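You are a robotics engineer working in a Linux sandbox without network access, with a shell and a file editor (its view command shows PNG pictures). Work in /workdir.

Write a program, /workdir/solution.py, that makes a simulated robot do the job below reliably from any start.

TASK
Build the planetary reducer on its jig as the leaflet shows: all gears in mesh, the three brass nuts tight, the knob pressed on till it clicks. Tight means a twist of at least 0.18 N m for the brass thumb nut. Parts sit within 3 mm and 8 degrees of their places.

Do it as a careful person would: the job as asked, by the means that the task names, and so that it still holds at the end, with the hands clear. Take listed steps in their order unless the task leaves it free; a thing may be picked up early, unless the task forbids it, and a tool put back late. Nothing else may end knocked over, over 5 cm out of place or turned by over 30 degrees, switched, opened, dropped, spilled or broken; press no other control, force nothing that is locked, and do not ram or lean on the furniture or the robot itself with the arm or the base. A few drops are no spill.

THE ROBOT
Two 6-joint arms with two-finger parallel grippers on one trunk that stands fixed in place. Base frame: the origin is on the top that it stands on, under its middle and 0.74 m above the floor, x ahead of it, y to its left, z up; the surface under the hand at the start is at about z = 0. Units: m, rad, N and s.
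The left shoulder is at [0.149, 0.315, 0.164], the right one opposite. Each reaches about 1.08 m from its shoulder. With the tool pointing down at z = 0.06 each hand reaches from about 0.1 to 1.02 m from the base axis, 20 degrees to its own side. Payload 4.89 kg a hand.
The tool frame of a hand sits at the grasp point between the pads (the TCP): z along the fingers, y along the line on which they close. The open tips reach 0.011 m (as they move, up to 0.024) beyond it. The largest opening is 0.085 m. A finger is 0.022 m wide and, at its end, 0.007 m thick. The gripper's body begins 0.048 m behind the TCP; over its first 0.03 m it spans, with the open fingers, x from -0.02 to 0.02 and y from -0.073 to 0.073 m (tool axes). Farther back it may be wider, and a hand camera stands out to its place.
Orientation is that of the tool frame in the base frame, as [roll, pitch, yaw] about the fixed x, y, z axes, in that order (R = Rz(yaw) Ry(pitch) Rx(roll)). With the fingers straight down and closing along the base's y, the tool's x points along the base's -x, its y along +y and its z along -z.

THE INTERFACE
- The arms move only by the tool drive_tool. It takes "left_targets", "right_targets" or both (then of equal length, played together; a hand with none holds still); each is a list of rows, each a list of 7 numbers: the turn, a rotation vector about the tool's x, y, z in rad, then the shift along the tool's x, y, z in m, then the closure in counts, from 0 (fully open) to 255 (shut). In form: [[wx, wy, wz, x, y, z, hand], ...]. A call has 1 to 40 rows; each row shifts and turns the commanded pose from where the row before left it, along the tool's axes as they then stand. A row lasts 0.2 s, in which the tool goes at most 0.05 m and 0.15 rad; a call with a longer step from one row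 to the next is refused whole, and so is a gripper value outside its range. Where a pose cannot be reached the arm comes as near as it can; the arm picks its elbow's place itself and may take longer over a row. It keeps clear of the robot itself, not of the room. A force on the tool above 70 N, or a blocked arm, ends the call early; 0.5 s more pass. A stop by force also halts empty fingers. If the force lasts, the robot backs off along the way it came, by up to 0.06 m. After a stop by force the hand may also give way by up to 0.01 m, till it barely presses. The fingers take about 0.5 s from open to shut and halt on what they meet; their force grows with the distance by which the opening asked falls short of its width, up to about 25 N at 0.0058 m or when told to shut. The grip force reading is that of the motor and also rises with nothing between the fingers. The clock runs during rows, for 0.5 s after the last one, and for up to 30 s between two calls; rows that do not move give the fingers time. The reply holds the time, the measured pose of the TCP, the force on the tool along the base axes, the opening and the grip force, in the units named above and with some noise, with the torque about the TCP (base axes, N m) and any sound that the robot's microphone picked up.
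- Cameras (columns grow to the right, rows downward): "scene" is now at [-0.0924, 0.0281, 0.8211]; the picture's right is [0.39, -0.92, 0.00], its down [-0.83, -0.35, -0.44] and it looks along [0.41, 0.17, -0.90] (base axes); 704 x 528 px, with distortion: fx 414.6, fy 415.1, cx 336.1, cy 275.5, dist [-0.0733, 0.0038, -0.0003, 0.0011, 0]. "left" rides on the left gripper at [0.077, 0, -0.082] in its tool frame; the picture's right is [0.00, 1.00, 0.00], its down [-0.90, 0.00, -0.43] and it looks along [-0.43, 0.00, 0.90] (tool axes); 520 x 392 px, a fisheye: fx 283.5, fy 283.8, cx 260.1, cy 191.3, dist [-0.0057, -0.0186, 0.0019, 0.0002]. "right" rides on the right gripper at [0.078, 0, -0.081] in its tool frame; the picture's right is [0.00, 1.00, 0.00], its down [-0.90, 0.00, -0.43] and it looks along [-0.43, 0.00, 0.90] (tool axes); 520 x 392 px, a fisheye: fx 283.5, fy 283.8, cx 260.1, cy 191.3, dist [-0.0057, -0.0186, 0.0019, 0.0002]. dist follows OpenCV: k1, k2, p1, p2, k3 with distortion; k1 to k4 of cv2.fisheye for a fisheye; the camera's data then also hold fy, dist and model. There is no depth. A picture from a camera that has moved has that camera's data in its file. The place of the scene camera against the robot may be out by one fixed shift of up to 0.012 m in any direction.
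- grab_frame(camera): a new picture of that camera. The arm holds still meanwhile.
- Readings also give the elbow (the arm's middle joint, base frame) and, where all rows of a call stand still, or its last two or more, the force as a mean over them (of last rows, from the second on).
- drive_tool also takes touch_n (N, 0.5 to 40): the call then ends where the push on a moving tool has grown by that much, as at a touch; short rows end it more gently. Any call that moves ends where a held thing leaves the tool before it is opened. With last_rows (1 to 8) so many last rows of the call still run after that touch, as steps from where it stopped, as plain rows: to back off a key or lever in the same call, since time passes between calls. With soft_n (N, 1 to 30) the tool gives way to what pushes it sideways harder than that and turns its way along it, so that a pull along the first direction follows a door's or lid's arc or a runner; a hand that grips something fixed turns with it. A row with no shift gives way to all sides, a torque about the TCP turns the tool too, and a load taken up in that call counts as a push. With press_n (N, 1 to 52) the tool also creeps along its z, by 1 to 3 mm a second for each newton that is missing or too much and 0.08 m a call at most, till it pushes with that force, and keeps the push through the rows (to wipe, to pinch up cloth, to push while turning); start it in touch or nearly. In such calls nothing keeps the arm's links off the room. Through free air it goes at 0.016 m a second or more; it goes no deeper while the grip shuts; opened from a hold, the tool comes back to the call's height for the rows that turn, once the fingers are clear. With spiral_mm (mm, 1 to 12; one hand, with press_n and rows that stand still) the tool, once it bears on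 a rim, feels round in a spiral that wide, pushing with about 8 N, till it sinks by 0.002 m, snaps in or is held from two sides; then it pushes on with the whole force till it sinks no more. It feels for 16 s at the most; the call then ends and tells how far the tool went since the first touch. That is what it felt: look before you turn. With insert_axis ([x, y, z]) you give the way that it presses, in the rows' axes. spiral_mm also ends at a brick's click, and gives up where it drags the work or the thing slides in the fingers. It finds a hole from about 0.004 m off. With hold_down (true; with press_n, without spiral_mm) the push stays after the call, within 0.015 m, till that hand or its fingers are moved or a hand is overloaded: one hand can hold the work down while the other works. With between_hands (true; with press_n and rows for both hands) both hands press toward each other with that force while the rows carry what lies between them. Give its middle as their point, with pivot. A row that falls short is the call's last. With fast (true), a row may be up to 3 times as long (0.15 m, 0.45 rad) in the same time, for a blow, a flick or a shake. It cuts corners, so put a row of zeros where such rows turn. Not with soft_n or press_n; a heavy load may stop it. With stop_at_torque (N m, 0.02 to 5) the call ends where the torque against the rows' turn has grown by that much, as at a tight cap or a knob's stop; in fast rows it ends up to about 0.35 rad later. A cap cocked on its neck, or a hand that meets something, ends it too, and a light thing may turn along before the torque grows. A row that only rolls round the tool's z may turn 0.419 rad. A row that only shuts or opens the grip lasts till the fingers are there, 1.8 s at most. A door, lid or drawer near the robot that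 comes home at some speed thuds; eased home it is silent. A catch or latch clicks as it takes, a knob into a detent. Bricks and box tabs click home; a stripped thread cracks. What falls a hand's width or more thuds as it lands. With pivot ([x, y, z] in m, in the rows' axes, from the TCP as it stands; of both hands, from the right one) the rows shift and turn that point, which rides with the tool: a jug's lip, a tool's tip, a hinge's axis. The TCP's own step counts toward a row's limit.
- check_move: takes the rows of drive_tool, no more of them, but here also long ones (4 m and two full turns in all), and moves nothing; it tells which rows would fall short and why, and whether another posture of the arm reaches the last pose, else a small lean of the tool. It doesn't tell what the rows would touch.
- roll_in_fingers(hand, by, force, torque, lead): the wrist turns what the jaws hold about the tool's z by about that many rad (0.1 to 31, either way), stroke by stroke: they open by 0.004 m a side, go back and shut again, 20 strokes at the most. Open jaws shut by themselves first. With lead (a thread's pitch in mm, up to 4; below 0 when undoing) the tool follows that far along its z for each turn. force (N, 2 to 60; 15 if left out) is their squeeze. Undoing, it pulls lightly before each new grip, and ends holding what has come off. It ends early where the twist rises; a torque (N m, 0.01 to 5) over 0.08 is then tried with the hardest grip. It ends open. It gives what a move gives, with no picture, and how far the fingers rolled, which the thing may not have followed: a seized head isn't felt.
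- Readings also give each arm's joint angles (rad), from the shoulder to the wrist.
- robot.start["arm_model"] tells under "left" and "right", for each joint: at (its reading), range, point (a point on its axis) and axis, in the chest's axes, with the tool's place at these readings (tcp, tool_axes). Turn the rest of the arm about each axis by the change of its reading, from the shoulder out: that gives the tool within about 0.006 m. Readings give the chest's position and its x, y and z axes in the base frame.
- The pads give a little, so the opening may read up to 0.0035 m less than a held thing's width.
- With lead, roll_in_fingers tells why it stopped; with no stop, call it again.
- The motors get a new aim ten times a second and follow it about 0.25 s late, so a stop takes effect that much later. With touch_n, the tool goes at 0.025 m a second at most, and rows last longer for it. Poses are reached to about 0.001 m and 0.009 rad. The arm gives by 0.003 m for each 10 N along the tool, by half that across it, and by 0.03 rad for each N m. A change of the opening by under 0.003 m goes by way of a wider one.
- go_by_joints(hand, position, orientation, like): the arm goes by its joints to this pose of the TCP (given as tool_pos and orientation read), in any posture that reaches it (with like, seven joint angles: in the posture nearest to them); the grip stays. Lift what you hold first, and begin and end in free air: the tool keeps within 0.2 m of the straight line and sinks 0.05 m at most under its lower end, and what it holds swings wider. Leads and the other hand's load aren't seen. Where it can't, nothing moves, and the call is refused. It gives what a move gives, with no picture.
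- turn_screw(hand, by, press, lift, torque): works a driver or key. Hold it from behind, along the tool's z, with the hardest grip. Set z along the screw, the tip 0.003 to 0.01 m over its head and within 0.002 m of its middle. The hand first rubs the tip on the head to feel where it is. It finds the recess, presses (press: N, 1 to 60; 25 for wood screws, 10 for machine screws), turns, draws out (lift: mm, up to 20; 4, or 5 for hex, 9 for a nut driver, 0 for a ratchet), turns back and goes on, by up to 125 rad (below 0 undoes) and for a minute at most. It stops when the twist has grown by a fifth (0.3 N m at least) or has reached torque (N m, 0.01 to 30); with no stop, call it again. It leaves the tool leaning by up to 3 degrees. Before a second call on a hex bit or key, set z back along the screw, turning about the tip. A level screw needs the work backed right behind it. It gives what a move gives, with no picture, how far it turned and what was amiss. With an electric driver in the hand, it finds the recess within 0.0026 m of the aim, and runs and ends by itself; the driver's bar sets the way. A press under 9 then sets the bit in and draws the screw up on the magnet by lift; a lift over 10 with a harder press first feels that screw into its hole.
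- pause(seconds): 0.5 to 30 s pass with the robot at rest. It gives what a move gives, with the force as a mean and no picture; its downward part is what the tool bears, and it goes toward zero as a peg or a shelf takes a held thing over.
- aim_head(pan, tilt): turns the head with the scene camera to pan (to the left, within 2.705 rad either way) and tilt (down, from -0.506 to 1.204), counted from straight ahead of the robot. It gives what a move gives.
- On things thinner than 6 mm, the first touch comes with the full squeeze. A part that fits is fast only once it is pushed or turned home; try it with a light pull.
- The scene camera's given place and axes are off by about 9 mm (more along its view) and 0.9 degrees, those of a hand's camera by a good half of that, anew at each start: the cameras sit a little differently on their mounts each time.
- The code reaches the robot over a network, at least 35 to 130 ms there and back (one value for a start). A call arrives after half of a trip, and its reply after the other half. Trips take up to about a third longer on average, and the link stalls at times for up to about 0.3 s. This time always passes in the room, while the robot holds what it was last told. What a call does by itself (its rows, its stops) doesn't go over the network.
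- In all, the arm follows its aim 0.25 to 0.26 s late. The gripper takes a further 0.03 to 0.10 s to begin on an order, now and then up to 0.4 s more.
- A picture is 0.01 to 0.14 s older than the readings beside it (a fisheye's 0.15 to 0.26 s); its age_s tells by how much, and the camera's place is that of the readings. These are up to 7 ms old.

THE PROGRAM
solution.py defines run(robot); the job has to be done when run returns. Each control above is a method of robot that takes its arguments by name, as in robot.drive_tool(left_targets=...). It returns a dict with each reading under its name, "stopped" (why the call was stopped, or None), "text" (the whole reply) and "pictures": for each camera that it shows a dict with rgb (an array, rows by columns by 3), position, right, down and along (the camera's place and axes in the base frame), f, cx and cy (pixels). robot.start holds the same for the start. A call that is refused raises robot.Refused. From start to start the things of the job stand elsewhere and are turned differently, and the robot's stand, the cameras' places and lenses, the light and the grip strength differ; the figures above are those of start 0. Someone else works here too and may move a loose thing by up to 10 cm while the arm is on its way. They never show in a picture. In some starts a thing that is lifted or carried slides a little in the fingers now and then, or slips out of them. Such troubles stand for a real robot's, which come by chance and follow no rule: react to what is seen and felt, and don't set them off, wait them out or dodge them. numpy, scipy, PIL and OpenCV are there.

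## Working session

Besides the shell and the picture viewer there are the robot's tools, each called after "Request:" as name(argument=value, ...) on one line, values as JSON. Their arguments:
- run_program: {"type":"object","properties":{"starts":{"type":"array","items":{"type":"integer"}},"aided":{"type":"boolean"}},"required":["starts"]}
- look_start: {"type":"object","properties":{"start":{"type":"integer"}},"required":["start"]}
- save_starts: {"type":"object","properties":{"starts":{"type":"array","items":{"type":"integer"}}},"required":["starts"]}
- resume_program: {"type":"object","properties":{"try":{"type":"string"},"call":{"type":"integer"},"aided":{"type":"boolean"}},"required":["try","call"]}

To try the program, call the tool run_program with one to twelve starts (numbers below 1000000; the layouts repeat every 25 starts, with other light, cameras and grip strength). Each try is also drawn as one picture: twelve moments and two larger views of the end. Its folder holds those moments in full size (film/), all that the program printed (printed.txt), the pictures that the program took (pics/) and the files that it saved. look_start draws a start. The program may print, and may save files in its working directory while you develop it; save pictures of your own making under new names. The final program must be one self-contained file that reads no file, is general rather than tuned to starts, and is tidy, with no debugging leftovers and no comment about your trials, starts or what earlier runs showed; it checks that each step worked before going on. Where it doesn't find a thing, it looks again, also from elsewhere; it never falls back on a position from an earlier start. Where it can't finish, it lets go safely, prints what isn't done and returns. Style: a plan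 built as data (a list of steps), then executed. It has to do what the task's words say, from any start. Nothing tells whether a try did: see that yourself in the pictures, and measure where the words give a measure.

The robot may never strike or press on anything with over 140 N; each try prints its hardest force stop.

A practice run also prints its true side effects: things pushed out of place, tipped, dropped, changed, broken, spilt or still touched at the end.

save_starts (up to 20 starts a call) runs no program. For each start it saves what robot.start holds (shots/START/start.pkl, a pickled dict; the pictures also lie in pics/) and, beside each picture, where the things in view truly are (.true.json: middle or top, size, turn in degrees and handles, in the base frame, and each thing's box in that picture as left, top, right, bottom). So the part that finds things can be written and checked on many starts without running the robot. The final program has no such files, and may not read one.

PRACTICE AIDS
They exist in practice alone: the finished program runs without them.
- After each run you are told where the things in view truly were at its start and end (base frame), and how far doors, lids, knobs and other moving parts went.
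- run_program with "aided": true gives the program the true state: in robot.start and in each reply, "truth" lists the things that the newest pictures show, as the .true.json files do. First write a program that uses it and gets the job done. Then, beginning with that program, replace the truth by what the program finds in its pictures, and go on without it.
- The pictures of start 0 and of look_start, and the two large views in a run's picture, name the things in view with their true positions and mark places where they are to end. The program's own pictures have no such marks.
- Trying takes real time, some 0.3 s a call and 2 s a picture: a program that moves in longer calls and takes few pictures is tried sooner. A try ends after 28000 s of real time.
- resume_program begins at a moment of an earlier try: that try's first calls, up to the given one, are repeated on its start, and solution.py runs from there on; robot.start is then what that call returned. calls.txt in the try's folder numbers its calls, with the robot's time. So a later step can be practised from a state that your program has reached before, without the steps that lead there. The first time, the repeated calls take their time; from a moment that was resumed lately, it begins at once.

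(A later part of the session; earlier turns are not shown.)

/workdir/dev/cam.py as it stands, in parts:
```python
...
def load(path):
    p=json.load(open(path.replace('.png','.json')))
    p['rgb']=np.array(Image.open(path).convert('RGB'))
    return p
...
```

```bash
cd /workdir; cat dev/src/3_robot.py dev/src/3a_spotting.py dev/src/4_bench.py
```

```text
# ---------------------------------------------------------------- the robot's body

OPEN = 0.0853
CAMERA_IN_TOOL = np.array([0.078, 0.0, -0.081])
CAMERA_PITCH = 0.443
SHOULDER_Z, UPPER_ARM, FOREARM = 0.164, 0.425, 0.392
SIDE_OFFSET, WRIST_LINK, HAND_LENGTH = 0.134, 0.1, 0.242


def tip_reach(width):
    """How far the fingertips stand beyond the TCP at this opening."""
    link = 0.05715
    return 0.0243 - link + np.sqrt(link ** 2 - (width / 2 - 0.0059) ** 2)


def hand_balls(width):
    """Balls (x, y, z, radius; tool frame) that fill the fingers, gripper and camera."""
    pad, tip = width / 2, tip_reach(width)
    finger = [(x, pad + 0.0035, tip - 0.0035, 0.0035) for x in (-0.008, 0, 0.008)]
    finger += [(x, pad + 0.007, tip - back, 0.007)
               for x in (-0.0045, 0.0045) for back in (0.013, 0.024, 0.035)]
    finger += [(x, pad + 0.013, tip - 0.049, 0.012) for x in (-0.007, 0.007)]
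    finger += [(0, pad + 0.025, tip - 0.060, 0.0135), (0, 0.045 + width / 6, -0.064, 0.0145)]
    finger += [(x, 0.021, -0.062, 0.014) for x in (-0.007, 0.007)]
    body = [(0, 0, -0.066, 0.018), (0, 0, -0.100, 0.04), (0, 0, -0.135, 0.04),
            (0.050, 0, -0.112, 0.018), (0.086, 0, -0.100, 0.023)]
    return np.array(finger + [(x, -y, z, r) for x, y, z, r in finger] + body)


def rod_balls(start, end, radius, count):
    """A row of balls for each pair of end points."""
    shares = np.linspace(0, 1, count)[:, None]
    centres = np.asarray(start)[..., None, :] * (1 - shares) + np.asarray(end)[..., None, :] * shares
    return np.concatenate([centres, np.full(centres.shape[:-1] + (1,), radius)], -1)


def ball_gaps(some, others):
    """For each of some balls, its gap to the nearest of the others."""
    a, b = some[..., :3], others[..., :3]
    squares = ((a * a).sum(-1)[..., :, None] + (b * b).sum(-1)[..., None, :]
               - 2 * a @ np.swapaxes(b, -1, -2))
    return (np.sqrt(np.maximum(squares, 0)) - others[..., None, :, 3]).min(-1) - some[..., 3]


class Chain:
    """Kinematics of one arm, in the posture it starts in; the left mirrors the right."""

    def __init__(self, model):
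        self.base = np.array([*model["point"][0][:2], 0.0])
        self.mirror = np.array([1.0, np.sign(model["axis"][0][2]), 1.0])
        self.low, self.high = np.delete(np.array(model["range"]), 2, axis=0).T

    def _links(self, q):
        ahead, side = heading(q[:, 0]), heading(q[:, 0] + TAU / 4)

        def in_plane(angle):
            return ahead * np.sin(angle)[:, None] + UP * np.cos(angle)[:, None]

        pitch = q[:, 1] + q[:, 2] - q[:, 3]
        link = in_plane(pitch + TAU / 4)
        z = -in_plane(pitch) * np.sin(q[:, 4:5]) + side * np.cos(q[:, 4:5])
        x = -link * np.cos(q[:, 5:]) - np.cross(z, link) * np.sin(q[:, 5:])
        shoulder = np.zeros_like(ahead) + SHOULDER_Z * UP
        elbow = shoulder + UPPER_ARM * in_plane(q[:, 1])
        wrist = elbow + FOREARM * in_plane(q[:, 1] + q[:, 2])
        points = [self.base + v * self.mirror for v in (shoulder, elbow, wrist)]
        return points + [v * self.mirror for v in (side, link, x, z)]

    def forward(self, q):
        """TCP places and axes for rows of joint angles."""
        _, _, wrist, side, link, x, z = self._links(q)
        places = wrist + SIDE_OFFSET * side + WRIST_LINK * link + HAND_LENGTH * z
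        return places, np.stack([x, np.cross(z, x), z], -1)

    def poses(self, q):
        return [Pose(p, R) for p, R in zip(*self.forward(q))]

    def inverse(self, poses):
        """Rows of joint angles for the poses, or None if one is out of reach."""
        x, z = (np.array([pose.R[:, i] for pose in poses]) * self.mirror for i in (0, 2))
        hand = (np.array([pose.p for pose in poses]) - self.base) * self.mirror - HAND_LENGTH * z
        radius = norm(hand[:, :2])
        if radius.min() < SIDE_OFFSET + 0.02:
            return None
        pan = wrap(np.arctan2(hand[:, 1], hand[:, 0]) - np.arcsin(SIDE_OFFSET / radius))
        ahead, side = heading(pan), heading(pan + TAU / 4)
        link = np.cross(z, side)
        link /= norm(link)[:, None]
        wrist = hand - WRIST_LINK * link
        out, rise = (wrist * ahead).sum(1), wrist[:, 2] - SHOULDER_Z
        bend = (out ** 2 + rise ** 2 - UPPER_ARM ** 2 - FOREARM ** 2) / (2 * UPPER_ARM * FOREARM)
        if bend.max() > np.cos(0.3):
            return None
        elbow = np.arccos(np.maximum(bend, -1))
        lift = np.arctan2(out, rise) - np.arctan2(FOREARM * np.sin(elbow), UPPER_ARM + FOREARM * bend)
        pitch = np.arctan2(-link[:, 2], (link * ahead).sum(1))
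        roll = np.arctan2(-(x * np.cross(z, link)).sum(1), -(x * link).sum(1))
        q = np.stack([pan, lift, elbow, lift + elbow - pitch, np.arccos((z * side).sum(1)), roll], 1)
        within = (q > self.low + 0.05).all() and (q < self.high - 0.05).all()
        return q if within and np.abs(np.diff(q, axis=0)).max(initial=0) < 1 else None

    def balls(self, q, width):
        """Balls that fill the trunk end, the outer links and the hand, for each row of q."""
        shoulder, elbow, wrist, side, link, _, z = self._links(q)
        bend = wrist + SIDE_OFFSET * side
        inner = [rod_balls(shoulder - 0.16 * UP, shoulder - 0.15 * UP, 0.076, 1),
                 rod_balls(shoulder - 0.11 * UP, shoulder, 0.062, 4),
                 rod_balls(shoulder + 0.05 * side, shoulder + 0.15 * side, 0.062, 3),
                 rod_balls(shoulder + 0.138 * side, elbow + 0.138 * side, 0.052, 9)]
        outer = [rod_balls(elbow + 0.01 * side, elbow + 0.15 * side, 0.06, 4),
                 rod_balls(elbow + 0.007 * side, wrist + 0.007 * side, 0.042, 10),
                 rod_balls(wrist - 0.01 * side, bend, 0.043, 5)]
        head = [rod_balls(bend - 0.02 * link, bend + WRIST_LINK * link, 0.043, 4),
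                rod_balls(bend + WRIST_LINK * link - 0.02 * z, bend + WRIST_LINK * link + 0.08 * z, 0.043, 4)]
        hand = self.carried(q, hand_balls(width))
        return np.concatenate(inner, 1), np.concatenate(outer, 1), np.concatenate(head + [hand], 1)

    def carried(self, q, balls):
        """Balls given in the tool frame, as they lie for each row of q."""
        places, axes = self.forward(q)
        centres = places[:, None] + balls[:, :3] @ np.swapaxes(axes, 1, 2)
        return np.concatenate([centres, np.broadcast_to(balls[:, 3:], centres.shape[:2] + (1,))], -1)


MAST = np.concatenate(
    [rod_balls([0, 0, 0.08], [-0.1, 0, 0.8], 0.026, 24), [[-0.15, 0, 0.83, 0.13], [0, 0, 0.03, 0.04]],
     np.column_stack([0.035 * heading(np.arange(12) * TAU / 12) + 0.012 * UP, np.full(12, 0.017)])]
    + [rod_balls([-0.09, y, 0.066], [0.064, y, 0.066], 0.012, 12) for y in (-0.015, 0, 0.015)])




# ---------------------------------------------------------------- spotting parts by colour

# Bounds on the logarithms of red / green, blue / green and green, each against the bench's.
COLOURS = {
    "bench": ((-0.11, 0.085), (-0.11, 0.09), (-1.1, 0.9)),
    "dark": ((0.06, 0.27), (-0.05, 0.25), (-4.0, -0.3)),
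    "black": ((0.03, 0.3), (-0.15, 0.3), (-4.0, -0.55)),
    "grey": ((0.09, 0.3), (-0.03, 0.2), (-0.9, 0.9)),
    "reddish": ((0.17, 1.5), (-0.15, 0.25), (-2.5, 0.9)),
    "orange": ((0.5, 1.5), (-1.2, -0.05), (-2.0, 0.6)),
    "brass": ((0.15, 0.52), (-1.5, -0.3), (-2.0, 0.9)),
    "yellow": ((0.15, 0.45), (-4.0, -0.6), (-0.6, 0.9)),
    "green": ((-2.0, -0.2), (-1.5, -0.08), (-1.5, 0.6)),
}
# Colour, inner and outer radius and height of the face that a kind turns up; large kinds first.
# A sun gear passes for a nut and a toppled carrier for a knob until they are seen from close by.
FACES = {
    "jig": ("dark", 0.016, 0.066, 0.012),
    "cover": ("yellow", 0.007, 0.044, 0.006),
    "housing": ("grey", 0.010, 0.044, 0.015),
    "middle carrier": ("green", 0.005, 0.0295, 0.017),
    "output carrier": ("black", 0.005, 0.0295, 0.025),
    "ring": ("dark", 0.035, 0.044, 0.017),
    "planet": ("orange", 0.005, 0.0125, 0.010),
    "bearing": ("reddish", 0.008, 0.015, 0.011),
    "nut": ("brass", 0.004, 0.013, 0.012),
    "knob": ("black", 0.0, 0.015, 0.015),
}
SURE = 0.76
CELL = 0.002
CORNER = np.array([-0.12, -0.6])
GRID = np.stack(np.meshgrid(np.arange(-0.12, 0.9, CELL), np.arange(-0.6, 1.1, CELL), [MAT],
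                            indexing="ij"), -1)[:, :, 0]


def against_bench(view):
    """The picture's colours as COLOURS counts them; the commonest greenish one is the bench's."""
    red, green, blue = np.log(cv2.GaussianBlur(view.rgb, (0, 0), 0.8) + 4).transpose(2, 0, 1)
    colours = np.dstack([red - green, blue - green, green])
    some = colours[::2, ::2].reshape(-1, 3)
    some = some[(some[:, 0] + some[:, 1] < -0.18) & (np.abs(some[:, :2] + 0.17).max(1) < 0.27) & (some[:, 2] > 3.6)]
    if len(some) < 100:
        raise Trouble("the picture shows no bench")
    counts, reds, blues = np.histogram2d(some[:, 0], some[:, 1], bins=36)
    i, j = np.unravel_index(cv2.GaussianBlur(counts, (0, 0), 1).argmax(), counts.shape)
    return colours - np.median(some[norm(some[:, :2] - [reds[i], blues[j]]) < 0.06], axis=0)


def has_colour(colours, name):
    return cv2.inRange(colours, *zip(*COLOURS[name])) > 0


class Plan:
    """A picture laid flat on the bench's grid."""

    def __init__(self, view):
        self.eye = view.camera.p
        reach = 1.2 * self.eye[2]
        first, last = (np.maximum((self.eye[:2] + side - CORNER) / CELL, 0).astype(int) for side in (-reach, reach))
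        self.window = np.s_[first[0]:last[0], first[1]:last[1]]
        self.points = GRID[self.window]
        self.colours = view.sample(against_bench(view), view.project(self.points))
        coarse = view.shows(self.points[1::3, 1::3], 0.02)
        self.seen = cv2.resize(coarse.astype(np.uint8), self.points.shape[1::-1]) > 0
        self.seen &= norm(self.points[..., :2] - self.eye[:2]) < reach
        self.bare = self.seen & has_colour(self.colours, "bench")

    def outline(self, centre, radius, height, bottom=0.0):
        """The cells that an upright cylinder hides."""
        mask = np.zeros(self.seen.shape, np.uint8)
        for z in np.linspace(bottom, height, 4):
            scale = self.eye[2] / (self.eye[2] - z)
            cell = (self.eye + scale * (centre - self.eye) - self.points[0, 0]) / CELL
            cv2.circle(mask, (int(16 * cell[1]), int(16 * cell[0])), int(16 * scale * radius / CELL), 1, -1, shift=4)
        return mask > 0

    def share(self, mask, inner, outer):
        """The mask's share of a ring round each cell."""
        steps = np.arange(-int(outer / CELL), int(outer / CELL) + 1) * CELL
        radii = np.hypot(steps, steps[:, None])
        ring = ((radii >= inner) & (radii <= outer)).astype(np.float32)
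        return cv2.filter2D(mask.astype(np.float32), -1, ring / ring.sum(), borderType=cv2.BORDER_CONSTANT)

    def squareness(self, place):
        """How a dark square plate at this place is turned, within a quarter turn."""
        dark = cv2.GaussianBlur(has_colour(self.colours, "dark").astype(np.float32), (0, 0), 2)
        along_x, along_y = np.gradient(dark)
        slopes = (along_x + 1j * along_y)[self.outline(place, 0.09, JIG_TOP) & self.seen]
        return np.angle(np.sum(slopes ** 4)) / 4

    def place_of(self, point, height):
        """Where a thing stands whose face at this height hides this point of the bench."""
        return (point + (self.eye - point) * height / self.eye[2]) * [1, 1, 0]

    def spot(self, kind):
        """Yields the place and merit of what has this kind's face and bare bench around it."""
        colour, inner, outer, height = FACES[kind]
        scale = self.eye[2] / (self.eye[2] - height)
        coloured = has_colour(self.colours, colour) & self.seen
        face = self.share(coloured, inner * scale, outer * scale - 0.001)
        match = face - 0.6 * self.share(coloured, outer * scale + 0.001, outer * scale + 0.008)
        if kind == "ring":
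            match -= 0.6 * self.share(~self.bare, 0, inner * scale - 0.008)
        while match.max() > 0.42:
            cell = np.unravel_index(match.argmax(), match.shape)
            place = self.place_of(self.points[cell], height)
            match[self.outline(place, 1.7 * outer, height, height)] = 0
            body = self.outline(place, SHAPES[kind].radius + 0.002, height)
            rim = self.outline(place, SHAPES[kind].radius + 0.012, height) & ~body
            if self.seen[rim].mean() > 0.5:
                rim &= self.seen
                merit = min(face[cell] + 0.1, 1) * (0.2 + 0.8 * self.bare[rim].mean() - 1.2 * coloured[rim].mean())
                if merit > SURE:
                    self.seen &= ~self.outline(place, outer + 0.002, height)
                    yield place, float(merit)

    def patches(self, kind):
        """Yields the place and merit of each patch that might be this kind, hemmed in or toppled."""
        colour, inner, outer, height = FACES[kind]
        coloured = (has_colour(self.colours, colour) & self.seen).astype(np.uint8)
        coloured = cv2.morphologyEx(coloured, cv2.MORPH_OPEN, np.ones((3, 3)))
        _, labels, sizes, middles = cv2.connectedComponentsWithStats(coloured)
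        fill = sizes[:, cv2.CC_STAT_AREA] * CELL ** 2 / (np.pi * (outer ** 2 - inner ** 2))
        for label in np.flatnonzero((fill > 0.3) & (fill < 2.6)):
            near, far = (cv2.dilate((labels == label).astype(np.uint8), np.ones((n, n))) for n in (5, 11))
            around = self.bare[far > near].mean()
            if around > 0.4:
                column, row = np.round(middles[label]).astype(int)
                yield self.place_of(self.points[row, column], height), float(SURE * around * min(fill[label] * 2, 1))


# ---------------------------------------------------------------- the bench

@dataclass(eq=False)
class Part:
    """A loose part as last seen on the bench; known once its outline was fitted from close by."""
    kind: str
    pose: Pose
    merit: float = 1.0
    known: bool = False

    @property
    def middle(self):
        return self.pose.apply(SHAPES[self.kind].height / 2 * UP)

    @property
    def face(self):
        return FACES["nut" if self.kind == "sun" else self.kind]

    def columns(self):
        """Upright cylinders (x, y, radius, top) that hold it."""
        shape = SHAPES[self.kind]
        if self.pose.tilt > 0.1:
            return [(*self.middle[:2], shape.radius + 0.004, self.middle[2] + shape.radius)]
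        if shape.radius < STUD_RADIUS or not self.known:
            return [(*self.pose.p[:2], shape.radius, shape.height)]
        ears = self.pose.apply(STUD_RADIUS * heading(THIRDS))
        return [(*self.pose.p[:2], 0.044, shape.height)] + [(*ear[:2], 0.009, shape.height) for ear in ears]


class Bench:
    """What is known of the bench: where it is bare, its walls, the jig and the loose parts."""
    LOW_THING, TALL_THING, LEAFLET_SLOPE, OWN_ROOM = 0.05, 0.26, 1.7, 0.33

    def __init__(self, walls):
        self.walls = walls
        self.jig = None
        self.stack_top = JIG_TOP
        self.forget()

    def forget(self):
        self.bare = np.zeros(GRID.shape[:2], bool)
        self.parts = []
        self.update()

    def sure_parts(self):
        return [part for part in self.parts if part.merit > SURE]

    def jig_gap(self, points):
        """Level distance from the jig's plate; below 0 over it."""
        beyond = np.abs(self.jig.inverse().apply(points)[..., :2] - JIG_MIDDLE) - JIG_HALF
        return norm(np.maximum(beyond, 0)) + np.minimum(beyond.max(-1), 0)

    def take_in(self, view):
        """Adds what a picture shows and drops the parts that it shows to be gone."""
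        plan = Plan(view)
        if self.jig is not None:
            plan.seen &= ~plan.outline(self.jig.p, 0.064, self.stack_top)
            for z in (0, JIG_TOP):
                plan.seen &= self.jig_gap(plan.points + (plan.eye - plan.points) * z / plan.eye[2]) > 0.002
        self.bare[plan.window] |= cv2.erode(plan.bare.astype(np.uint8), np.ones((2, 2))) > 0
        for part in list(self.parts):
            colour, _, outer, height = part.face
            cells = plan.outline(part.middle, outer, height, height)
            if cells.any() and plan.seen[cells].mean() > 0.8 and has_colour(plan.colours, colour)[cells].mean() < 0.2:
                self.parts.remove(part)
        for finder in (plan.spot, plan.patches):
            for kind in list(FACES)[self.jig is not None:]:
                for place, merit in finder(kind):
                    self.note(Part(kind, Pose.level(*place), merit))
        self.update()

    def note(self, new):
        """Lists a sighting, unless a likelier or larger part stands in its place."""
        def rank(part):
            return part.merit > SURE, part.face[2], part.merit

        rivals = [part for part in self.parts
                  if norm((part.middle - new.middle)[:2]) < 0.9 * max(part.face[2], new.face[2]) + 0.008]
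        if new.merit <= SURE:
            rivals = [part for part in rivals if part.merit > SURE or part.kind == new.kind]
        if not any(rank(part) > rank(new) or part.known for part in rivals):
            self.parts = [part for part in self.parts if part not in rivals] + [new]

    def signed_distance(self, taken):
        inside, outside = (cv2.distanceTransform(m.astype(np.uint8), cv2.DIST_L2, 5) for m in (taken, ~taken))
        return np.clip((outside - inside) * CELL, -1, 1)

    def update(self):
        """Whatever is neither bare bench nor a known thing counts as an obstacle."""
        for axis in (0, 1):
            wide = np.flatnonzero(self.bare.sum(1 - axis) * CELL > 0.08)
            if len(wide):
                self.walls[axis] = max(self.walls[axis], CORNER[axis] + wide[-1] * CELL - 0.02)
        unknown = cv2.morphologyEx((~self.bare).astype(np.uint8), cv2.MORPH_CLOSE, np.ones((3, 3)))
        for part in self.sure_parts():
            shape = SHAPES[part.kind]
            row, column = np.round((part.middle[:2] - CORNER) / CELL).astype(int).tolist()
            cv2.circle(unknown, (column, row), int((shape.radius + 0.004 + 0.2 * shape.height) / CELL), 0, -1)
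        if self.jig is not None:
            unknown[self.jig_gap(GRID) < 0.008] = 0
        self.unknown = cv2.morphologyEx(unknown, cv2.MORPH_OPEN, np.ones((5, 5))) > 0
        broad = cv2.morphologyEx(unknown, cv2.MORPH_CLOSE, np.ones((9, 9)))
        broad = cv2.morphologyEx(broad, cv2.MORPH_OPEN, np.ones((55, 55)))
        broad[GRID[..., 0] < self.OWN_ROOM] = 0
        self.low, self.tall = self.signed_distance(self.unknown), self.signed_distance(broad > 0)

    def gaps(self, balls, ignore=None):
        """Each ball's gap to the nearest thing.  Broad obstacles may lean back like the leaflet."""
        centres, z = balls[..., :3], balls[..., 2]
        cells = np.clip(np.round((centres[..., :2] - CORNER) / CELL).astype(int), 0, np.array(self.bare.shape) - 1)
        low, tall = (field[cells[..., 0], cells[..., 1]] for field in (self.low, self.tall))
        gaps = [(self.walls - centres[..., :2]).min(-1), np.maximum(low, z - self.LOW_THING),
                np.maximum((z + self.LEAFLET_SLOPE * tall) / np.hypot(1, self.LEAFLET_SLOPE), z - self.TALL_THING)]
        columns = [column for part in self.sure_parts() if part is not ignore for column in part.columns()]
        if self.jig is not None:
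            gaps.append(np.maximum(self.jig_gap(centres), z - JIG_TOP))
            columns += [(*stud[:2], 0.003, STUD_TOP) for stud in self.jig.apply(STUD_RADIUS * heading(THIRDS))]
            columns.append((*self.jig.p[:2], 0.06, self.stack_top))
        for x, y, radius, top in columns:
            aside, above = np.hypot(centres[..., 0] - x, centres[..., 1] - y) - radius, z - top
            gaps.append(np.where((aside > 0) & (above > 0), np.hypot(aside, above), np.maximum(aside, above)))
        return np.min(gaps, axis=0) - balls[..., 3]
```

```bash
cd /workdir; cat dev/src/5_arm.py dev/src/6_scout.py dev/t_close.py dev/build.sh dev/mock.py; cat dev/lib.py
```

```text
# ---------------------------------------------------------------- moving an arm

ROBOT_GAP, TRAVEL_GAP = 0.012, 0.012
PARKED = [np.array([[pan, -0.2, 0.75, 0.55, TAU / 4, 0.0]]) for pan in (-0.4, 0.2, -1.0, -1.6, -2.2, -2.8)]


class Arm:
    """One arm: aim is the commanded pose of its TCP, at the measured one."""

    def __init__(self, robot, name):
        self.robot, self.name = robot, name
        self.chain = Chain(robot.start["arm_model"][name])
        self.other = self.bench = None
        self.mount, self.calibrated = np.zeros(6), False
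        self.opening = OPEN
        self.cargo = np.zeros((0, 4))
        self.read(robot.start)
        self.aim = self.at

    def read(self, reply):
        def value(key):
            return np.array(reply[f"{self.name}_{key}"], float)

        self.at = Pose(value("tool_pos"), Rotation.from_euler("xyz", value("orientation")).as_matrix())
        self.q = np.delete(value("joint angles"), 2)[None]
        self.force, self.torque = value("wrist_force"), value("wrist_torque")
        self.width = float(value("grip_width"))
        self.said = reply["text"]

    def balls(self, q=None):
        return np.concatenate(self.chain.balls(self.q if q is None else q, self.width), 1)[0]

    def rows(self, poses):
        closure = float(np.clip(255 * (1 - self.opening / OPEN), 0, 255))
        steps = [before.inverse() @ after for before, after in zip([self.aim] + poses, poses)]
        return [[*Rotation.from_matrix(s.R).as_rotvec().tolist(), *s.p.tolist(), closure] for s in steps]

    def play(self, poses, **options):
        """Drives through the poses, one a row; tells whether a touch or a twist ended it."""
        for first in range(0, len(poses), 40):
            batch = poses[first:first + 40]
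            try:
                reply = self.robot.drive_tool(**{f"{self.name}_targets": self.rows(batch)}, **options)
            except self.robot.Refused as refusal:
                raise Blocked(f"a move was refused: {refusal}") from refusal
            self.read(reply)
            stop = reply["stopped"]
            self.aim = self.at if stop or "press_n" in options or "soft_n" in options else batch[-1]
            if stop and "left the tool" in stop:
                raise Slipped("the part slipped out of the fingers")
            if stop and ("passed its limit" in stop or "blocked" in stop or not options):
                raise Blocked(stop)
            if stop:
                return True
            if norm(self.at.p - self.aim.p) > 0.012:
                self.aim = self.at
                raise Blocked("the arm fell short of its aim")
        return False

    def move(self, *goals, step=0.03, rest=0, **options):
        """Straight from goal to goal; rest adds rows that stand still."""
        poses = []
        for goal in goals:
            poses += line(poses[-1] if poses else self.aim, goal, step)
        return self.play(poses + poses[-1:] * rest, **options)

    def rest(self, rows=2, **options):
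        return self.play([self.aim] * rows, **options)

    def set_opening(self, width):
        self.opening = width
        self.rest(1)

    def look(self):
        """A picture; the arm must have come to rest."""
        reply = self.robot.grab_frame(camera=self.name)
        balls = np.vstack([self.balls(), self.other.balls(), MAST])
        return View(reply["pictures"][self.name], self.mount, self.at, balls)

    def viewpoint(self, target, yaw, lean, distance, below_middle=0.0):
        """The pose from which the camera sees the target at this distance."""
        axes = pointing_down(yaw, lean)
        pitch = CAMERA_PITCH + below_middle
        sight = np.array([-np.sin(pitch), 0, np.cos(pitch)])
        return Pose(target - axes @ (distance * sight + CAMERA_IN_TOOL), axes)

    def gaps(self, q, width=None, other_q=None, ignore=None):
        """Least gaps to the robot itself and to the things around, for each row of q."""
        inner, outer, hand = self.chain.balls(q, self.width if width is None else width)
        hand = np.concatenate([hand, self.chain.carried(q, self.cargo)], 1)
        moving = np.concatenate([inner[:, 5:], outer, hand], 1)
        own = [ball_gaps(moving, np.vstack([self.other.balls(other_q), MAST])),
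               ball_gaps(hand, inner), ball_gaps(hand[:, 8:], outer[:, :14]), ball_gaps(outer[:, 14:], inner)]
        around = self.bench.gaps(moving[:, 3:], ignore)
        return np.concatenate(own, 1).min(1), around.min(1)

    def ways(self, goal):
        """Joint paths to the goal: up, across and down again, the simplest first."""
        def swing(start, end):
            places, axes = self.chain.forward(np.linspace(start, end, 20))
            turns = norm(Rotation.from_matrix(np.swapaxes(axes[:-1], 1, 2) @ axes[1:]).as_rotvec())
            rate = max(norm(np.diff(places, axis=0)).max() / 0.04, turns.max() / 0.135)
            return np.linspace(start, end, int(np.ceil(19 * rate)) + 2)[1:]

        chance = np.random.default_rng(0)
        for height in (0.0, 0.09, 0.12, 0.15, 0.19, 0.25, 0.33) + (0.2, 0.35) * 15:
            start, end = (pose.at_height(max(pose.p[2], height)) for pose in (self.aim, goal))
            rise = self.chain.inverse([self.aim] + line(self.aim, start))
            fall = self.chain.inverse([end] + line(end, goal))
            if rise is None or fall is None:
                continue
            across = swing(rise[-1], fall[0])
            if height in (0.2, 0.35):
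                via = (rise[-1] + fall[0]) / 2 + chance.normal(size=6) * [0.3, 0.3, 0.3, 0.3, 0.1, 0.5]
                via = np.clip(via, self.chain.low + 0.3, self.chain.high - 0.3)
                across = np.vstack([swing(rise[-1], via), swing(via, fall[0])])
            yield rise, across, fall

    def travel(self, goal, rest=0):
        """Goes to the goal by a way that keeps clear of everything."""
        for rise, across, fall in self.ways(goal):
            path = np.vstack([rise, across, fall])
            own, around = self.gaps(path)
            level = around[len(rise) - 1:len(rise) + len(across)]
            if (own.min() > min(ROBOT_GAP, own[0] - 0.002, own[-1] - 0.002) and level.min() > TRAVEL_GAP
                    and around.min() > min(TRAVEL_GAP, around[0] - 0.002, around[-1] - 0.002)):
                lift = [rise[1:], rise[-1:]] if len(rise) > 1 else []
                drop = [fall] if len(fall) > 1 else []
                poses = self.chain.poses(np.vstack(lift + [across] + drop))
                self.play(poses + poses[-1:] * rest)
                return
        raise Blocked(f"the {self.name} arm has no clear way to {np.round(goal.p, 3)}")

    def parking_places(self):
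        """Upright postures that are clear of the room; where it stands now comes first."""
        return [self.q] + [q for q in PARKED if self.gaps(q, other_q=PARKED[0])[1][0] > 0.03]

    def room_for(self, poses, width=None, ignore=None):
        """(gap to the robot, gap to things, posture of the other arm) for these poses, or None."""
        q = self.chain.inverse(poses)
        if q is None:
            return None
        best = None
        for parked in self.other.parking_places():
            own, around = (gap.min() for gap in self.gaps(q, width, parked, ignore))
            if around < 0:
                return None
            if best is None or own > best[0] + 0.01:
                best = own, around, parked
            if own > 0.05:
                break
        return best if best[0] > ROBOT_GAP else None

    def park(self, q=PARKED[0]):
        if np.abs(q - self.q).max() > 0.05:
            self.travel(self.chain.poses(q)[0])

    def look_from(self, pose, sights=np.zeros((0, 3))):
        """A picture from this pose, or None if it cannot be reached or the robot hides the sights."""
        room = self.room_for([pose])
        if not room or room[1] < TRAVEL_GAP:
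            return None
        body = np.vstack([self.balls(self.chain.inverse([pose])), self.other.balls(room[2]), MAST])
        if np.sum(~in_sight(pose.apply(CAMERA_IN_TOOL), sights, body, 0.02)) > 0.2 * len(sights):
            return None
        try:
            self.make_room(room[2])
            self.travel(pose, rest=3)
        except Blocked:
            return None
        return self.look()

    def make_room(self, parked):
        """Has the other arm go to this posture, backing off first if it is in the way."""
        try:
            self.other.park(parked)
        except Blocked:
            self.park()
            self.other.park(parked)




# ---------------------------------------------------------------- finding things

SURVEY = [("left", 0.38, 0.42, 1.57, 0.0), ("left", 0.38, 0.50, 1.57, 0.3), ("left", 0.28, 0.52, 2.2, 0.3),
          ("right", 0.33, -0.33, 1.57, 0.0), ("right", 0.33, -0.13, 1.57, 0.0), ("right", 0.33, 0.07, 1.57, 0.0),
          ("right", 0.33, 0.27, 1.57, 0.0), ("right", 0.24, 0.10, 2.7, 0.1)]
SURVEY_HEIGHT = 0.3


class Scout:
    """Looks over the bench with both hand cameras."""

    def __init__(self, robot):
        self.left, self.right = Arm(robot, "left"), Arm(robot, "right")
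        self.left.other, self.right.other = self.right, self.left
        body = np.vstack([self.left.balls(), self.right.balls()])
        free = (body[:, :2] + body[:, 3:]).max(0) + 0.015
        self.bench = Bench(np.maximum(free, self.left.chain.base[:2] + [0.5, 0.2]))
        self.left.bench = self.right.bench = self.bench

    def look_at(self, target, radius, distance, arms=None, yaw=None, ignore=None):
        """A picture of the target and the arm that took it, from near yaw if that is given."""
        sights = target + radius * heading(np.arange(8) * TAU / 8)
        options = []
        for rank, arm in enumerate(arms or (self.right, self.left)):
            for way in np.arange(16) * TAU / 16:
                turn = abs(wrap(way - (arm.aim.yaw + np.pi if yaw is None else yaw)))
                for lean, extra in ((0.0, 0.0), (0.0, 0.05), (0.3, 0.0), (0.3, 0.06), (0.55, 0.06)):
                    pose = arm.viewpoint(target, way, lean, distance + extra, -0.12)
                    ray = rod_balls(target + 0.02 * UP, pose.apply(CAMERA_IN_TOOL), min(radius, 0.015), 12)
                    hidden = max(0.0, -self.bench.gaps(ray, ignore).min())
                    cost = rank + (0.1 if yaw is None else 1) * turn + 3 * lean + 10 * extra + 80 * hidden
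                    options.append((cost, arm, pose))
        for _, arm, pose in sorted(options, key=lambda option: option[0]):
            view = arm.look_from(pose, sights)
            if view:
                return arm, view
        raise Blocked(f"no camera can be brought over {np.round(target[:2], 2)}")

    def survey(self):
        """Maps the bench from above, finds the jig and calibrates both cameras on it."""
        shots = []
        for name, x, y, yaw, lean in SURVEY:
            arm = getattr(self, name)
            view = arm.look_from(Pose(np.array([x, y, SURVEY_HEIGHT]), pointing_down(yaw, lean)))
            if view:
                self.bench.take_in(view)
                shots.append((arm, view))
        for jig in sorted((part for part in self.bench.parts if part.kind == "jig"), key=lambda part: -part.merit):
            try:
                shots += self.calibrate(self.right, jig.pose.p, (0.0, 1.6, 3.1, -1.6))
                break
            except Trouble:
                continue
        else:
            raise Trouble("the jig was not found")
        self.bench.parts = [part for part in self.bench.parts if part is not jig]
        shots += self.calibrate(self.left, self.bench.jig.p, (-1.6, 0.0, 1.6))
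        self.bench.forget()
        for arm, view in shots:
            view.set_mount(arm.mount)
            self.bench.take_in(view)

    def calibrate(self, arm, place, yaws):
        """Finds how the camera sits on its mount from pictures of the jig, and the jig too at first."""
        shape, known = SHAPES["jig"], self.bench.jig
        views = [self.look_at(place + 0.03 * UP + aside * heading(yaw + TAU / 4), 0.05, 0.23, [arm], yaw)[1]
                 for yaw, aside in zip(yaws, (0.05, -0.06, -0.05, 0.06))]
        turns = [known.yaw] if known else Plan(views[0]).squareness(place) + np.arange(4) * TAU / 4
        loose = np.array([0.004, 0.004, 0.005, 0.01, 0.01, 0.03])
        trials = [[fit([view], shape, search(view, shape, Pose.level(*place, turn), 0.02, 0.025), loose,
                       spans=(5, 3, 2)) for view in views] for turn in turns]
        fits = max(trials, key=lambda fits: sum(f.support for f in fits))
        marks = np.vstack([0.09 * heading(THIRDS + 1), STUD_RADIUS * heading(THIRDS) + STUD_TOP * UP])
        seen = [view.project(f.pose.apply(marks)) for view, f in zip(views, fits)]

        def jig_pose(values):
            return Pose.level(values[6], values[7], 0, values[8])

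        def misses(values):
            for view in views:
                view.set_mount(values[:6])
            gaps = [(view.project(jig_pose(values).apply(marks)) - pixels).ravel() for view, pixels in zip(views, seen)]
            return np.concatenate(gaps + [values[:6] / 0.01])

        values = least_squares(misses, [0] * 6 + [*place[:2], fits[0].pose.yaw], loss="soft_l1", x_scale=0.01).x
        arm.mount = values[:6].copy()
        result = fit(views, shape, jig_pose(values), ON_BENCH, mount=arm.mount)
        print("calib", arm.name, np.round(arm.mount * 1000, 1), np.round(result.pose.p, 4), round(result.pose.yaw, 4), round(result.support, 2), [round(float(sum(f.support for f in t)), 2) for t in trials])  # DEV
        if result.support < 0.45:
            arm.mount = np.zeros(6)
            raise Trouble(f"the {arm.name} camera could not be calibrated on the jig")
        self.bench.jig = known or result.pose
        return [(arm, view) for view in views]


import pickle,time
def run(robot):
    S=Scout(robot); S.survey(); views=[]
    print([(p.kind,*np.round(p.pose.p[:2],3).tolist()) for p in S.bench.sure_parts()])
    n={}
    for p in sorted(S.bench.sure_parts(),key=lambda p:p.pose.p[1]):
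        n[p.kind]=n.get(p.kind,0)+1
        if p.kind=='planet' and n[p.kind]>1: continue
        r=SHAPES[p.kind].radius; got=0
        for yaw,lean,d in ((0.3,0,0.16),(2.0,0,0.16),(-1.6,0.3,0.17),(3.0,0.3,0.18),(1.0,0.65,0.2),(-1.0,0.65,0.2)):
            for A in (S.right,S.left):
                v=A.look_from(A.viewpoint(p.middle,yaw,lean,d+0.3*r,-0.05),p.middle[None])
                if v:
                    views.append((p.kind,p.pose.p,A.name,A.mount,v.picture,v.tool.p,v.tool.R,v.balls)); break
    pickle.dump(views,open('close.pkl','wb')); print(len(views))
#!/bin/bash
cd /workdir/dev; cat src/*.py "$@" > ../solution.py; python3 -m py_compile ../solution.py && wc -l ../solution.py; rm -rf ../__pycache__
from lib import *
class Mock:
    """kinematic stand-in: no contact, blank pictures"""
    class Refused(Exception): pass
    def __init__(s,n):
        s.start=pickle.load(open(f'/workdir/shots/{n}/start.pkl','rb')); s.st=dict(s.start); s.ch={h:Chain(s.start['arm_model'][h]) for h in('left','right')}
        s.pose={h:Pose(np.array(s.start[h+'_tool_pos']),Rotation.from_euler('xyz',s.start[h+'_orientation']).as_matrix()) for h in s.ch}; s.rows=0; s.calls=0
    def drive_tool(s,left_targets=None,right_targets=None,**o):
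        s.calls+=1
        for h,rows in (('left',left_targets),('right',right_targets)):
            if rows is None: continue
            assert len(rows)<=40
            for r in rows:
                s.rows+=1
                if norm(np.array(r[3:6]))>0.0501 or norm(np.array(r[:3]))>0.1501: raise s.Refused('long row %s'%np.round(r,3))
                s.pose[h]=s.pose[h]@Pose(np.array(r[3:6]),turned(r[:3]))
            q=s.ch[h].inverse([s.pose[h]])[0]
            s.st[h+'_tool_pos']=s.pose[h].p; s.st[h+'_orientation']=Rotation.from_matrix(s.pose[h].R).as_euler('xyz'); s.st[h+'_joint angles']=np.insert(q,2,0); s.st[h+'_grip_width']=OPEN*(1-r[6]/255)
        return dict(s.st,stopped=None,text='')
    def grab_frame(s,camera):
        p=dict(s.start['pictures'][camera]); T=s.pose[camera]; A=_C@T.R.T
        p.update(position=T.apply(CAMERA_IN_TOOL),right=A[0],down=A[1],along=A[2]); return dict(s.st,pictures={camera:p})
from lib import _C
import glob,json,os,pickle,sys,time
from PIL import Image
from mont import mont
for _f in sorted(glob.glob('/workdir/dev/src/*.py')): exec(compile(open(_f).read(),_f,'exec'))
_C=np.array([[0,1,0],[-0.9036,0,-0.4284],[-0.4284,0,0.9036]])
def loadpic(path):
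    p=json.load(open(path.replace('.png','.json'))); p['rgb']=np.array(Image.open(path).convert('RGB')); return p
def mkview(path,mount=np.zeros(6),width=OPEN):
    p=loadpic(path); A=np.array([p['right'],p['down'],p['along']]); R=Rotation.from_matrix(A.T@_C).as_matrix()
    tool=Pose(np.array(p['position'])-R@CAMERA_IN_TOOL,R); b=hand_balls(width); b[:,:3]=tool.apply(b[:,:3])
    v=View(p,mount,tool,b); v.path=path; return v
def overlay(v,items,k=4,half=None,g=0.6,size=380,centre=None):
    pts=[];cols=[]
    for it in items:
        try: t=v.trace(it[0],it[1],1.5,*it[2:])
        except Trouble: continue
        pts.append(t.pixels-t.offset[:,None]*t.normals); cols+=[((0,255,255) if o else (255,0,255)) if w>0.5 and abs(d)<0.9 else (255,0,0) for w,d,o in zip(t.weight,t.offset,t.outline)]
    if not pts: return cv2.resize(v.picture['rgb'],(size,size))
    pts=np.vstack(pts); c=(pts.min(0)+pts.max(0))/2; half=half or (pts.max(0)-pts.min(0)).max()/2+10; k=size/2/half
    M=np.array([[k,0,size/2-k*c[0]],[0,k,size/2-k*c[1]]])
    im=cv2.warpAffine((255*(v.rgb/255)**g).astype(np.uint8),M,(size,size),flags=cv2.INTER_CUBIC)
    for p,col in zip(pts,cols): cv2.circle(im,tuple(np.round((p*k+M[:,2])*16).astype(int)),12,col,-1,cv2.LINE_AA,4)
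    return im
def contours(views,shape,pose):
    """per (z, radius band) estimate of dr, dz"""
    rows=[]
    for v in views:
        t=v.trace(shape,pose,3)
        e=np.array([np.argmin(norm(shape.rims[:,:3]-q)) for q in t.points]); on=norm(shape.rims[e,:3]-t.points)<1e-9
        out=np.cross(np.c_[shape.rims[e,3:5],np.zeros(len(e))],UP)
        P=pose.apply(t.points); b=v.project(P)
        jr=((v.project(P+out@pose.R.T*1e-3)-b)*t.normals).sum(1); jz=((v.project(P+pose.R[:,2]*1e-3)-b)*t.normals).sum(1)
        rows.append(np.c_[t.points[:,2],norm(t.points[:,:2]),jr,jz,t.offset,t.weight,t.outline][on])
    return np.vstack(rows)
def report(rows,bands):
    for z in np.unique(rows[:,0]):
        for a,b in zip(bands[:-1],bands[1:]):
            m=rows[(rows[:,0]==z)&(rows[:,1]>=a/1000)&(rows[:,1]<b/1000)&(rows[:,5]>0.5)]
            if len(m)>15:
                s=least_squares(lambda x:np.r_[m[:,2:4]@x-m[:,4],0.3*x],[0,0],loss='cauchy',f_scale=0.3)
                print(f'   z={z*1000:.1f} r {a}-{b}: n={len(m)} grow {s.x[0]:+.2f} dz {s.x[1]:+.2f} res {np.median(np.abs(s.fun)):.2f}')
from scipy.spatial import cKDTree
def tune(make,x0,sets,freedom=None,rounds=4,prior=2.0):
    """sets: list of [views,pose,mount or None]; x in mm"""
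    freedom=ON_BENCH if freedom is None else freedom
    x=np.array(x0,float)
    for r in range(rounds):
        S=make(*x/1000); data=[]
        for s in sets:
            s[1]=fit(s[0],S,s[1],freedom,mount=s[2]).pose
            for v in s[0]: data.append((v,s[1],v.trace(S,s[1],3 if r<2 else 1.5),s))
        def res(S2):
            out=[]
            for v,pose,t,_ in data:
                pts,px,nm,o=v.edges(S2,pose)
                base=t.pixels-t.offset[:,None]*t.normals
                d,i=cKDTree(np.c_[px,nm*3]).query(np.c_[base,t.normals*3])
                out.append(np.where(d<2,((px[i]-base)*nm[i]).sum(1)*np.sign((nm[i]*t.normals).sum(1)),0))
            return np.concatenate(out)
        Jm=np.array([(res(make(*(x+0.2*e)/1000))-res(make(*(x-0.2*e)/1000)))/0.4 for e in np.eye(len(x))]).T
        cols=[]
        for s in sets:
            for k in np.flatnonzero(np.r_[freedom,np.ones(6)*(s[2] is not None)]):
                c=[]
                for v,pose,t,s2 in data:
                    if s2 is not s: c.append(np.zeros(len(t.points))); continue
                    e=np.zeros(12); e[k]=1e-4; b=v.project(pose.apply(t.points))
                    if s[2] is not None: v.set_mount(s[2]+e[6:])
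                    c.append(((v.project(Pose(pose.p+e[:3],turned(e[3:6])@pose.R).apply(t.points))-b)*t.normals).sum(1)*10)
                    if s[2] is not None: v.set_mount(s[2])
                cols.append(np.concatenate(c))
        A=np.c_[Jm,np.array(cols).T]; y=np.concatenate([t.offset for _,_,t,_ in data]); w=np.sqrt(np.concatenate([t.weight*np.where(t.outline,1,.4) for _,_,t,_ in data]))
        s=least_squares(lambda u:np.r_[w*(A@u-y),u/prior],np.zeros(A.shape[1]),loss='cauchy',f_scale=0.4 if r>1 else 1)
        x+=s.x[:len(x)]; print(np.round(x,2),'med',np.median(np.abs(s.fun)).round(3))
    return make(*x/1000)

def loadviews(path,mounts=None):
    out=[]
    for tag,hand,pic,p,R,balls in pickle.load(open(path,'rb')):
        v=View(pic,(mounts or {}).get(hand,np.zeros(6)),Pose(p,R),balls); v.tag,v.hand=tag,hand; out.append(v)
    return out
def save(name,ims,cols):
    ims=list(ims); h=max(i.shape[0] for i in ims); w=max(i.shape[1] for i in ims); rows=-(-len(ims)//cols)
    out=np.zeros((rows*h,cols*w,3),np.uint8)
    for k,i in enumerate(ims):
        if i.ndim==2: i=np.dstack([i]*3)
        out[k//cols*h:k//cols*h+i.shape[0],k%cols*w:k%cols*w+i.shape[1]]=i
    Image.fromarray(out).save(f'/workdir/v/{name}.png')
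def gam(a,g=0.6): return (255*(np.clip(a,0,255)/255)**g).astype(np.uint8)
def crop(v,P,half=0.06,size=300,g=0.55):
    c=v.project(np.array([P]))[0]; h=half/norm(np.array(P)-v.camera.p)*v.picture['f']; k=size/2/h
    return cv2.warpAffine(gam(v.rgb,g),np.array([[k,0,size/2-k*c[0]],[0,k,size/2-k*c[1]]]),(size,size),flags=cv2.INTER_CUBIC)
NAMES={'bearing housing':'housing','ball bearing':'bearing','output carrier':'output carrier','middle carrier':'middle carrier','sun gear':'sun','reducer cover':'cover','ring gear':'ring','planet gear':'planet','input knob':'knob','brass thumb nut':'nut'}
def truth(k):
    T={}
    for f in glob.glob(f'/workdir/shots/{k}/pics/*.true.json'):
        for t in json.load(open(f))['things']:
            c=np.array(t.get('centre') or t.get('top')); T[(t['name'],tuple(np.round(c,3)))]=t
    return T
def drawmap(bench,k=1):
    im=np.where(bench.unknown[...,None],np.where(bench.tall[...,None]<0,[120,40,40],[60,60,60]),[200,220,200]).astype(np.uint8); im=np.ascontiguousarray(im[::-1,::-1]); H,W=im.shape[:2]
    if bench.jig is not None: im[(bench.jig_gap(GRID)<0)[::-1,::-1]]=(0,0,120)
    for p in bench.parts:
        r,c=((p.middle[:2]-CORNER)/CELL); c,r=int(W-1-c),int(H-1-r); col=(0,120,0) if p.merit>SURE else (255,0,255)
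        cv2.circle(im,(c,r),int(p.face[2]/CELL),col,1); 
        if p.merit>SURE: cv2.putText(im,p.kind[:3],(c-10,r+4),0,0.4,(200,0,0),1)
    return im[60:,60:]
def closeups(path='/workdir/runs/010_start7/close.pkl'):
    G={}
    for kind,p,hand,m,pic,tp,tR,balls in pickle.load(open(path,'rb')):
        v=View(pic,m,Pose(tp,tR),balls); v.hand=hand; v.mount=m; G.setdefault((kind,*np.round(p[:2],3).tolist()),[]).append(v)
    return G
```

```bash
cd /workdir; ls v | head -100; ls runs; ls runs/010_start7; cat runs/010_start7/printed.txt | cut -c1-900; python3 -c "
import json
d=json.load(open('shots/7/pics/000_scene.true.json'))
for t in d['things']: print({k:v for k,v in t.items() if k!='box'})
" | cut -c1-260
```

```text
a.png
b.png
leaf.png
m0.png
m1.png
m2.png
002_start0
003_start0
004_start0
005_start1
006_start2
007_start0
007_start1
007_start10
007_start11
007_start2
007_start3
007_start4
007_start5
007_start6
007_start7
007_start8
007_start9
008_start0
008_start1
008_start10
008_start11
008_start2
008_start3
008_start4
008_start5
008_start6
008_start7
008_start8
008_start9
009_start7
010_start7
calls.txt
close.pkl
film
film.png
pics
printed.txt
solution.py
calib right [ -2.6  -5.4 -10.9 -11.7   1.1  -0.3] [0.2924 0.0798 0.    ] 0.0003 0.91 [3.78, 1.43, 1.3, 1.29]
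calib left [  0.2  -2.3   1.3 -12.    0.5   3.4] [0.2935 0.0792 0.    ] -0.0036 0.82 [2.68]
[('ring', 0.275, 0.418), ('ring', 0.523, 0.436), ('middle carrier', 0.357, -0.305), ('planet', 0.426, -0.293), ('cover', 0.426, -0.177), ('planet', 0.246, -0.271), ('planet', 0.256, -0.167), ('planet', 0.312, -0.171), ('output carrier', 0.108, 0.036), ('nut', 0.433, 0.087), ('housing', 0.42, 0.254), ('nut', 0.298, 0.177), ('nut', 0.18, 0.043), ('knob', 0.182, -0.061), ('planet', 0.388, 0.006), ('planet', 0.455, 0.006), ('bearing', 0.187, 0.144), ('nut', 0.287, -0.013)]
70
{'name': 'bearing housing', 'centre': [0.419, 0.248, 0.009], 'size': [0.106, 0.104, 0.017], 'yaw': 155.0, 'tilt': 0, 'foot_top_z': [0.0, 0.017]}
{'name': 'ball bearing', 'centre': [0.188, 0.145, 0.007], 'size': [0.032, 0.032, 0.013], 'yaw': -128.0, 'tilt': 0, 'foot_top_z': [0.0, 0.013]}
{'name': 'output carrier', 'centre': [0.109, 0.036, 0.019], 'size': [0.059, 0.059, 0.038], 'yaw': 161.0, 'tilt': 0, 'foot_top_z': [0.0, 0.038]}
{'name': 'middle carrier', 'centre': [0.358, -0.304, 0.015], 'size': [0.059, 0.059, 0.03], 'yaw': -1.0, 'tilt': 0, 'foot_top_z': [0.0, 0.03]}
{'name': 'sun gear', 'centre': [0.435, 0.088, 0.017], 'size': [0.027, 0.027, 0.033], 'yaw': -108.0, 'tilt': 0, 'foot_top_z': [0.0, 0.033]}
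{'name': 'reducer cover', 'centre': [0.422, -0.183, 0.004], 'size': [0.106, 0.104, 0.008], 'yaw': 135.0, 'tilt': 0, 'foot_top_z': [0.0, 0.008]}
{'name': 'ring gear', 'centre': [0.533, 0.439, 0.01], 'size': [0.106, 0.104, 0.019], 'yaw': -83.0, 'tilt': 0, 'foot_top_z': [0.0, 0.019]}
{'name': 'planet gear', 'centre': [0.388, 0.007, 0.006], 'size': [0.027, 0.027, 0.012], 'yaw': -36.0, 'tilt': 0, 'foot_top_z': [0.0, 0.012]}
{'name': 'planet gear', 'centre': [0.313, -0.17, 0.006], 'size': [0.027, 0.027, 0.012], 'yaw': -161.0, 'tilt': 0, 'foot_top_z': [0.0, 0.012]}
{'name': 'planet gear', 'centre': [0.457, 0.008, 0.006], 'size': [0.027, 0.027, 0.012], 'yaw': 124.0, 'tilt': 0, 'foot_top_z': [0.0, 0.012]}
{'name': 'ring gear', 'centre': [0.282, 0.417, 0.01], 'size': [0.106, 0.104, 0.019], 'yaw': -108.0, 'tilt': 0, 'foot_top_z': [0.0, 0.019]}
{'name': 'planet gear', 'centre': [0.255, -0.168, 0.006], 'size': [0.027, 0.027, 0.012], 'yaw': 66.0, 'tilt': 0, 'foot_top_z': [0.0, 0.012]}
{'name': 'planet gear', 'centre': [0.428, -0.293, 0.006], 'size': [0.027, 0.027, 0.012], 'yaw': 10.0, 'tilt': 0, 'foot_top_z': [0.0, 0.012]}
{'name': 'planet gear', 'centre': [0.246, -0.271, 0.006], 'size': [0.027, 0.027, 0.012], 'yaw': -4.0, 'tilt': 0, 'foot_top_z': [0.0, 0.012]}
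{'name': 'input knob', 'centre': [0.182, -0.062, 0.009], 'size': [0.03, 0.03, 0.017], 'yaw': -138.0, 'tilt': 0, 'foot_top_z': [0.0, 0.017]}
{'name': 'brass thumb nut', 'centre': [0.297, 0.177, 0.008], 'size': [0.026, 0.026, 0.015], 'yaw': -95.0, 'tilt': 0, 'foot_top_z': [0.0, 0.015]}
```

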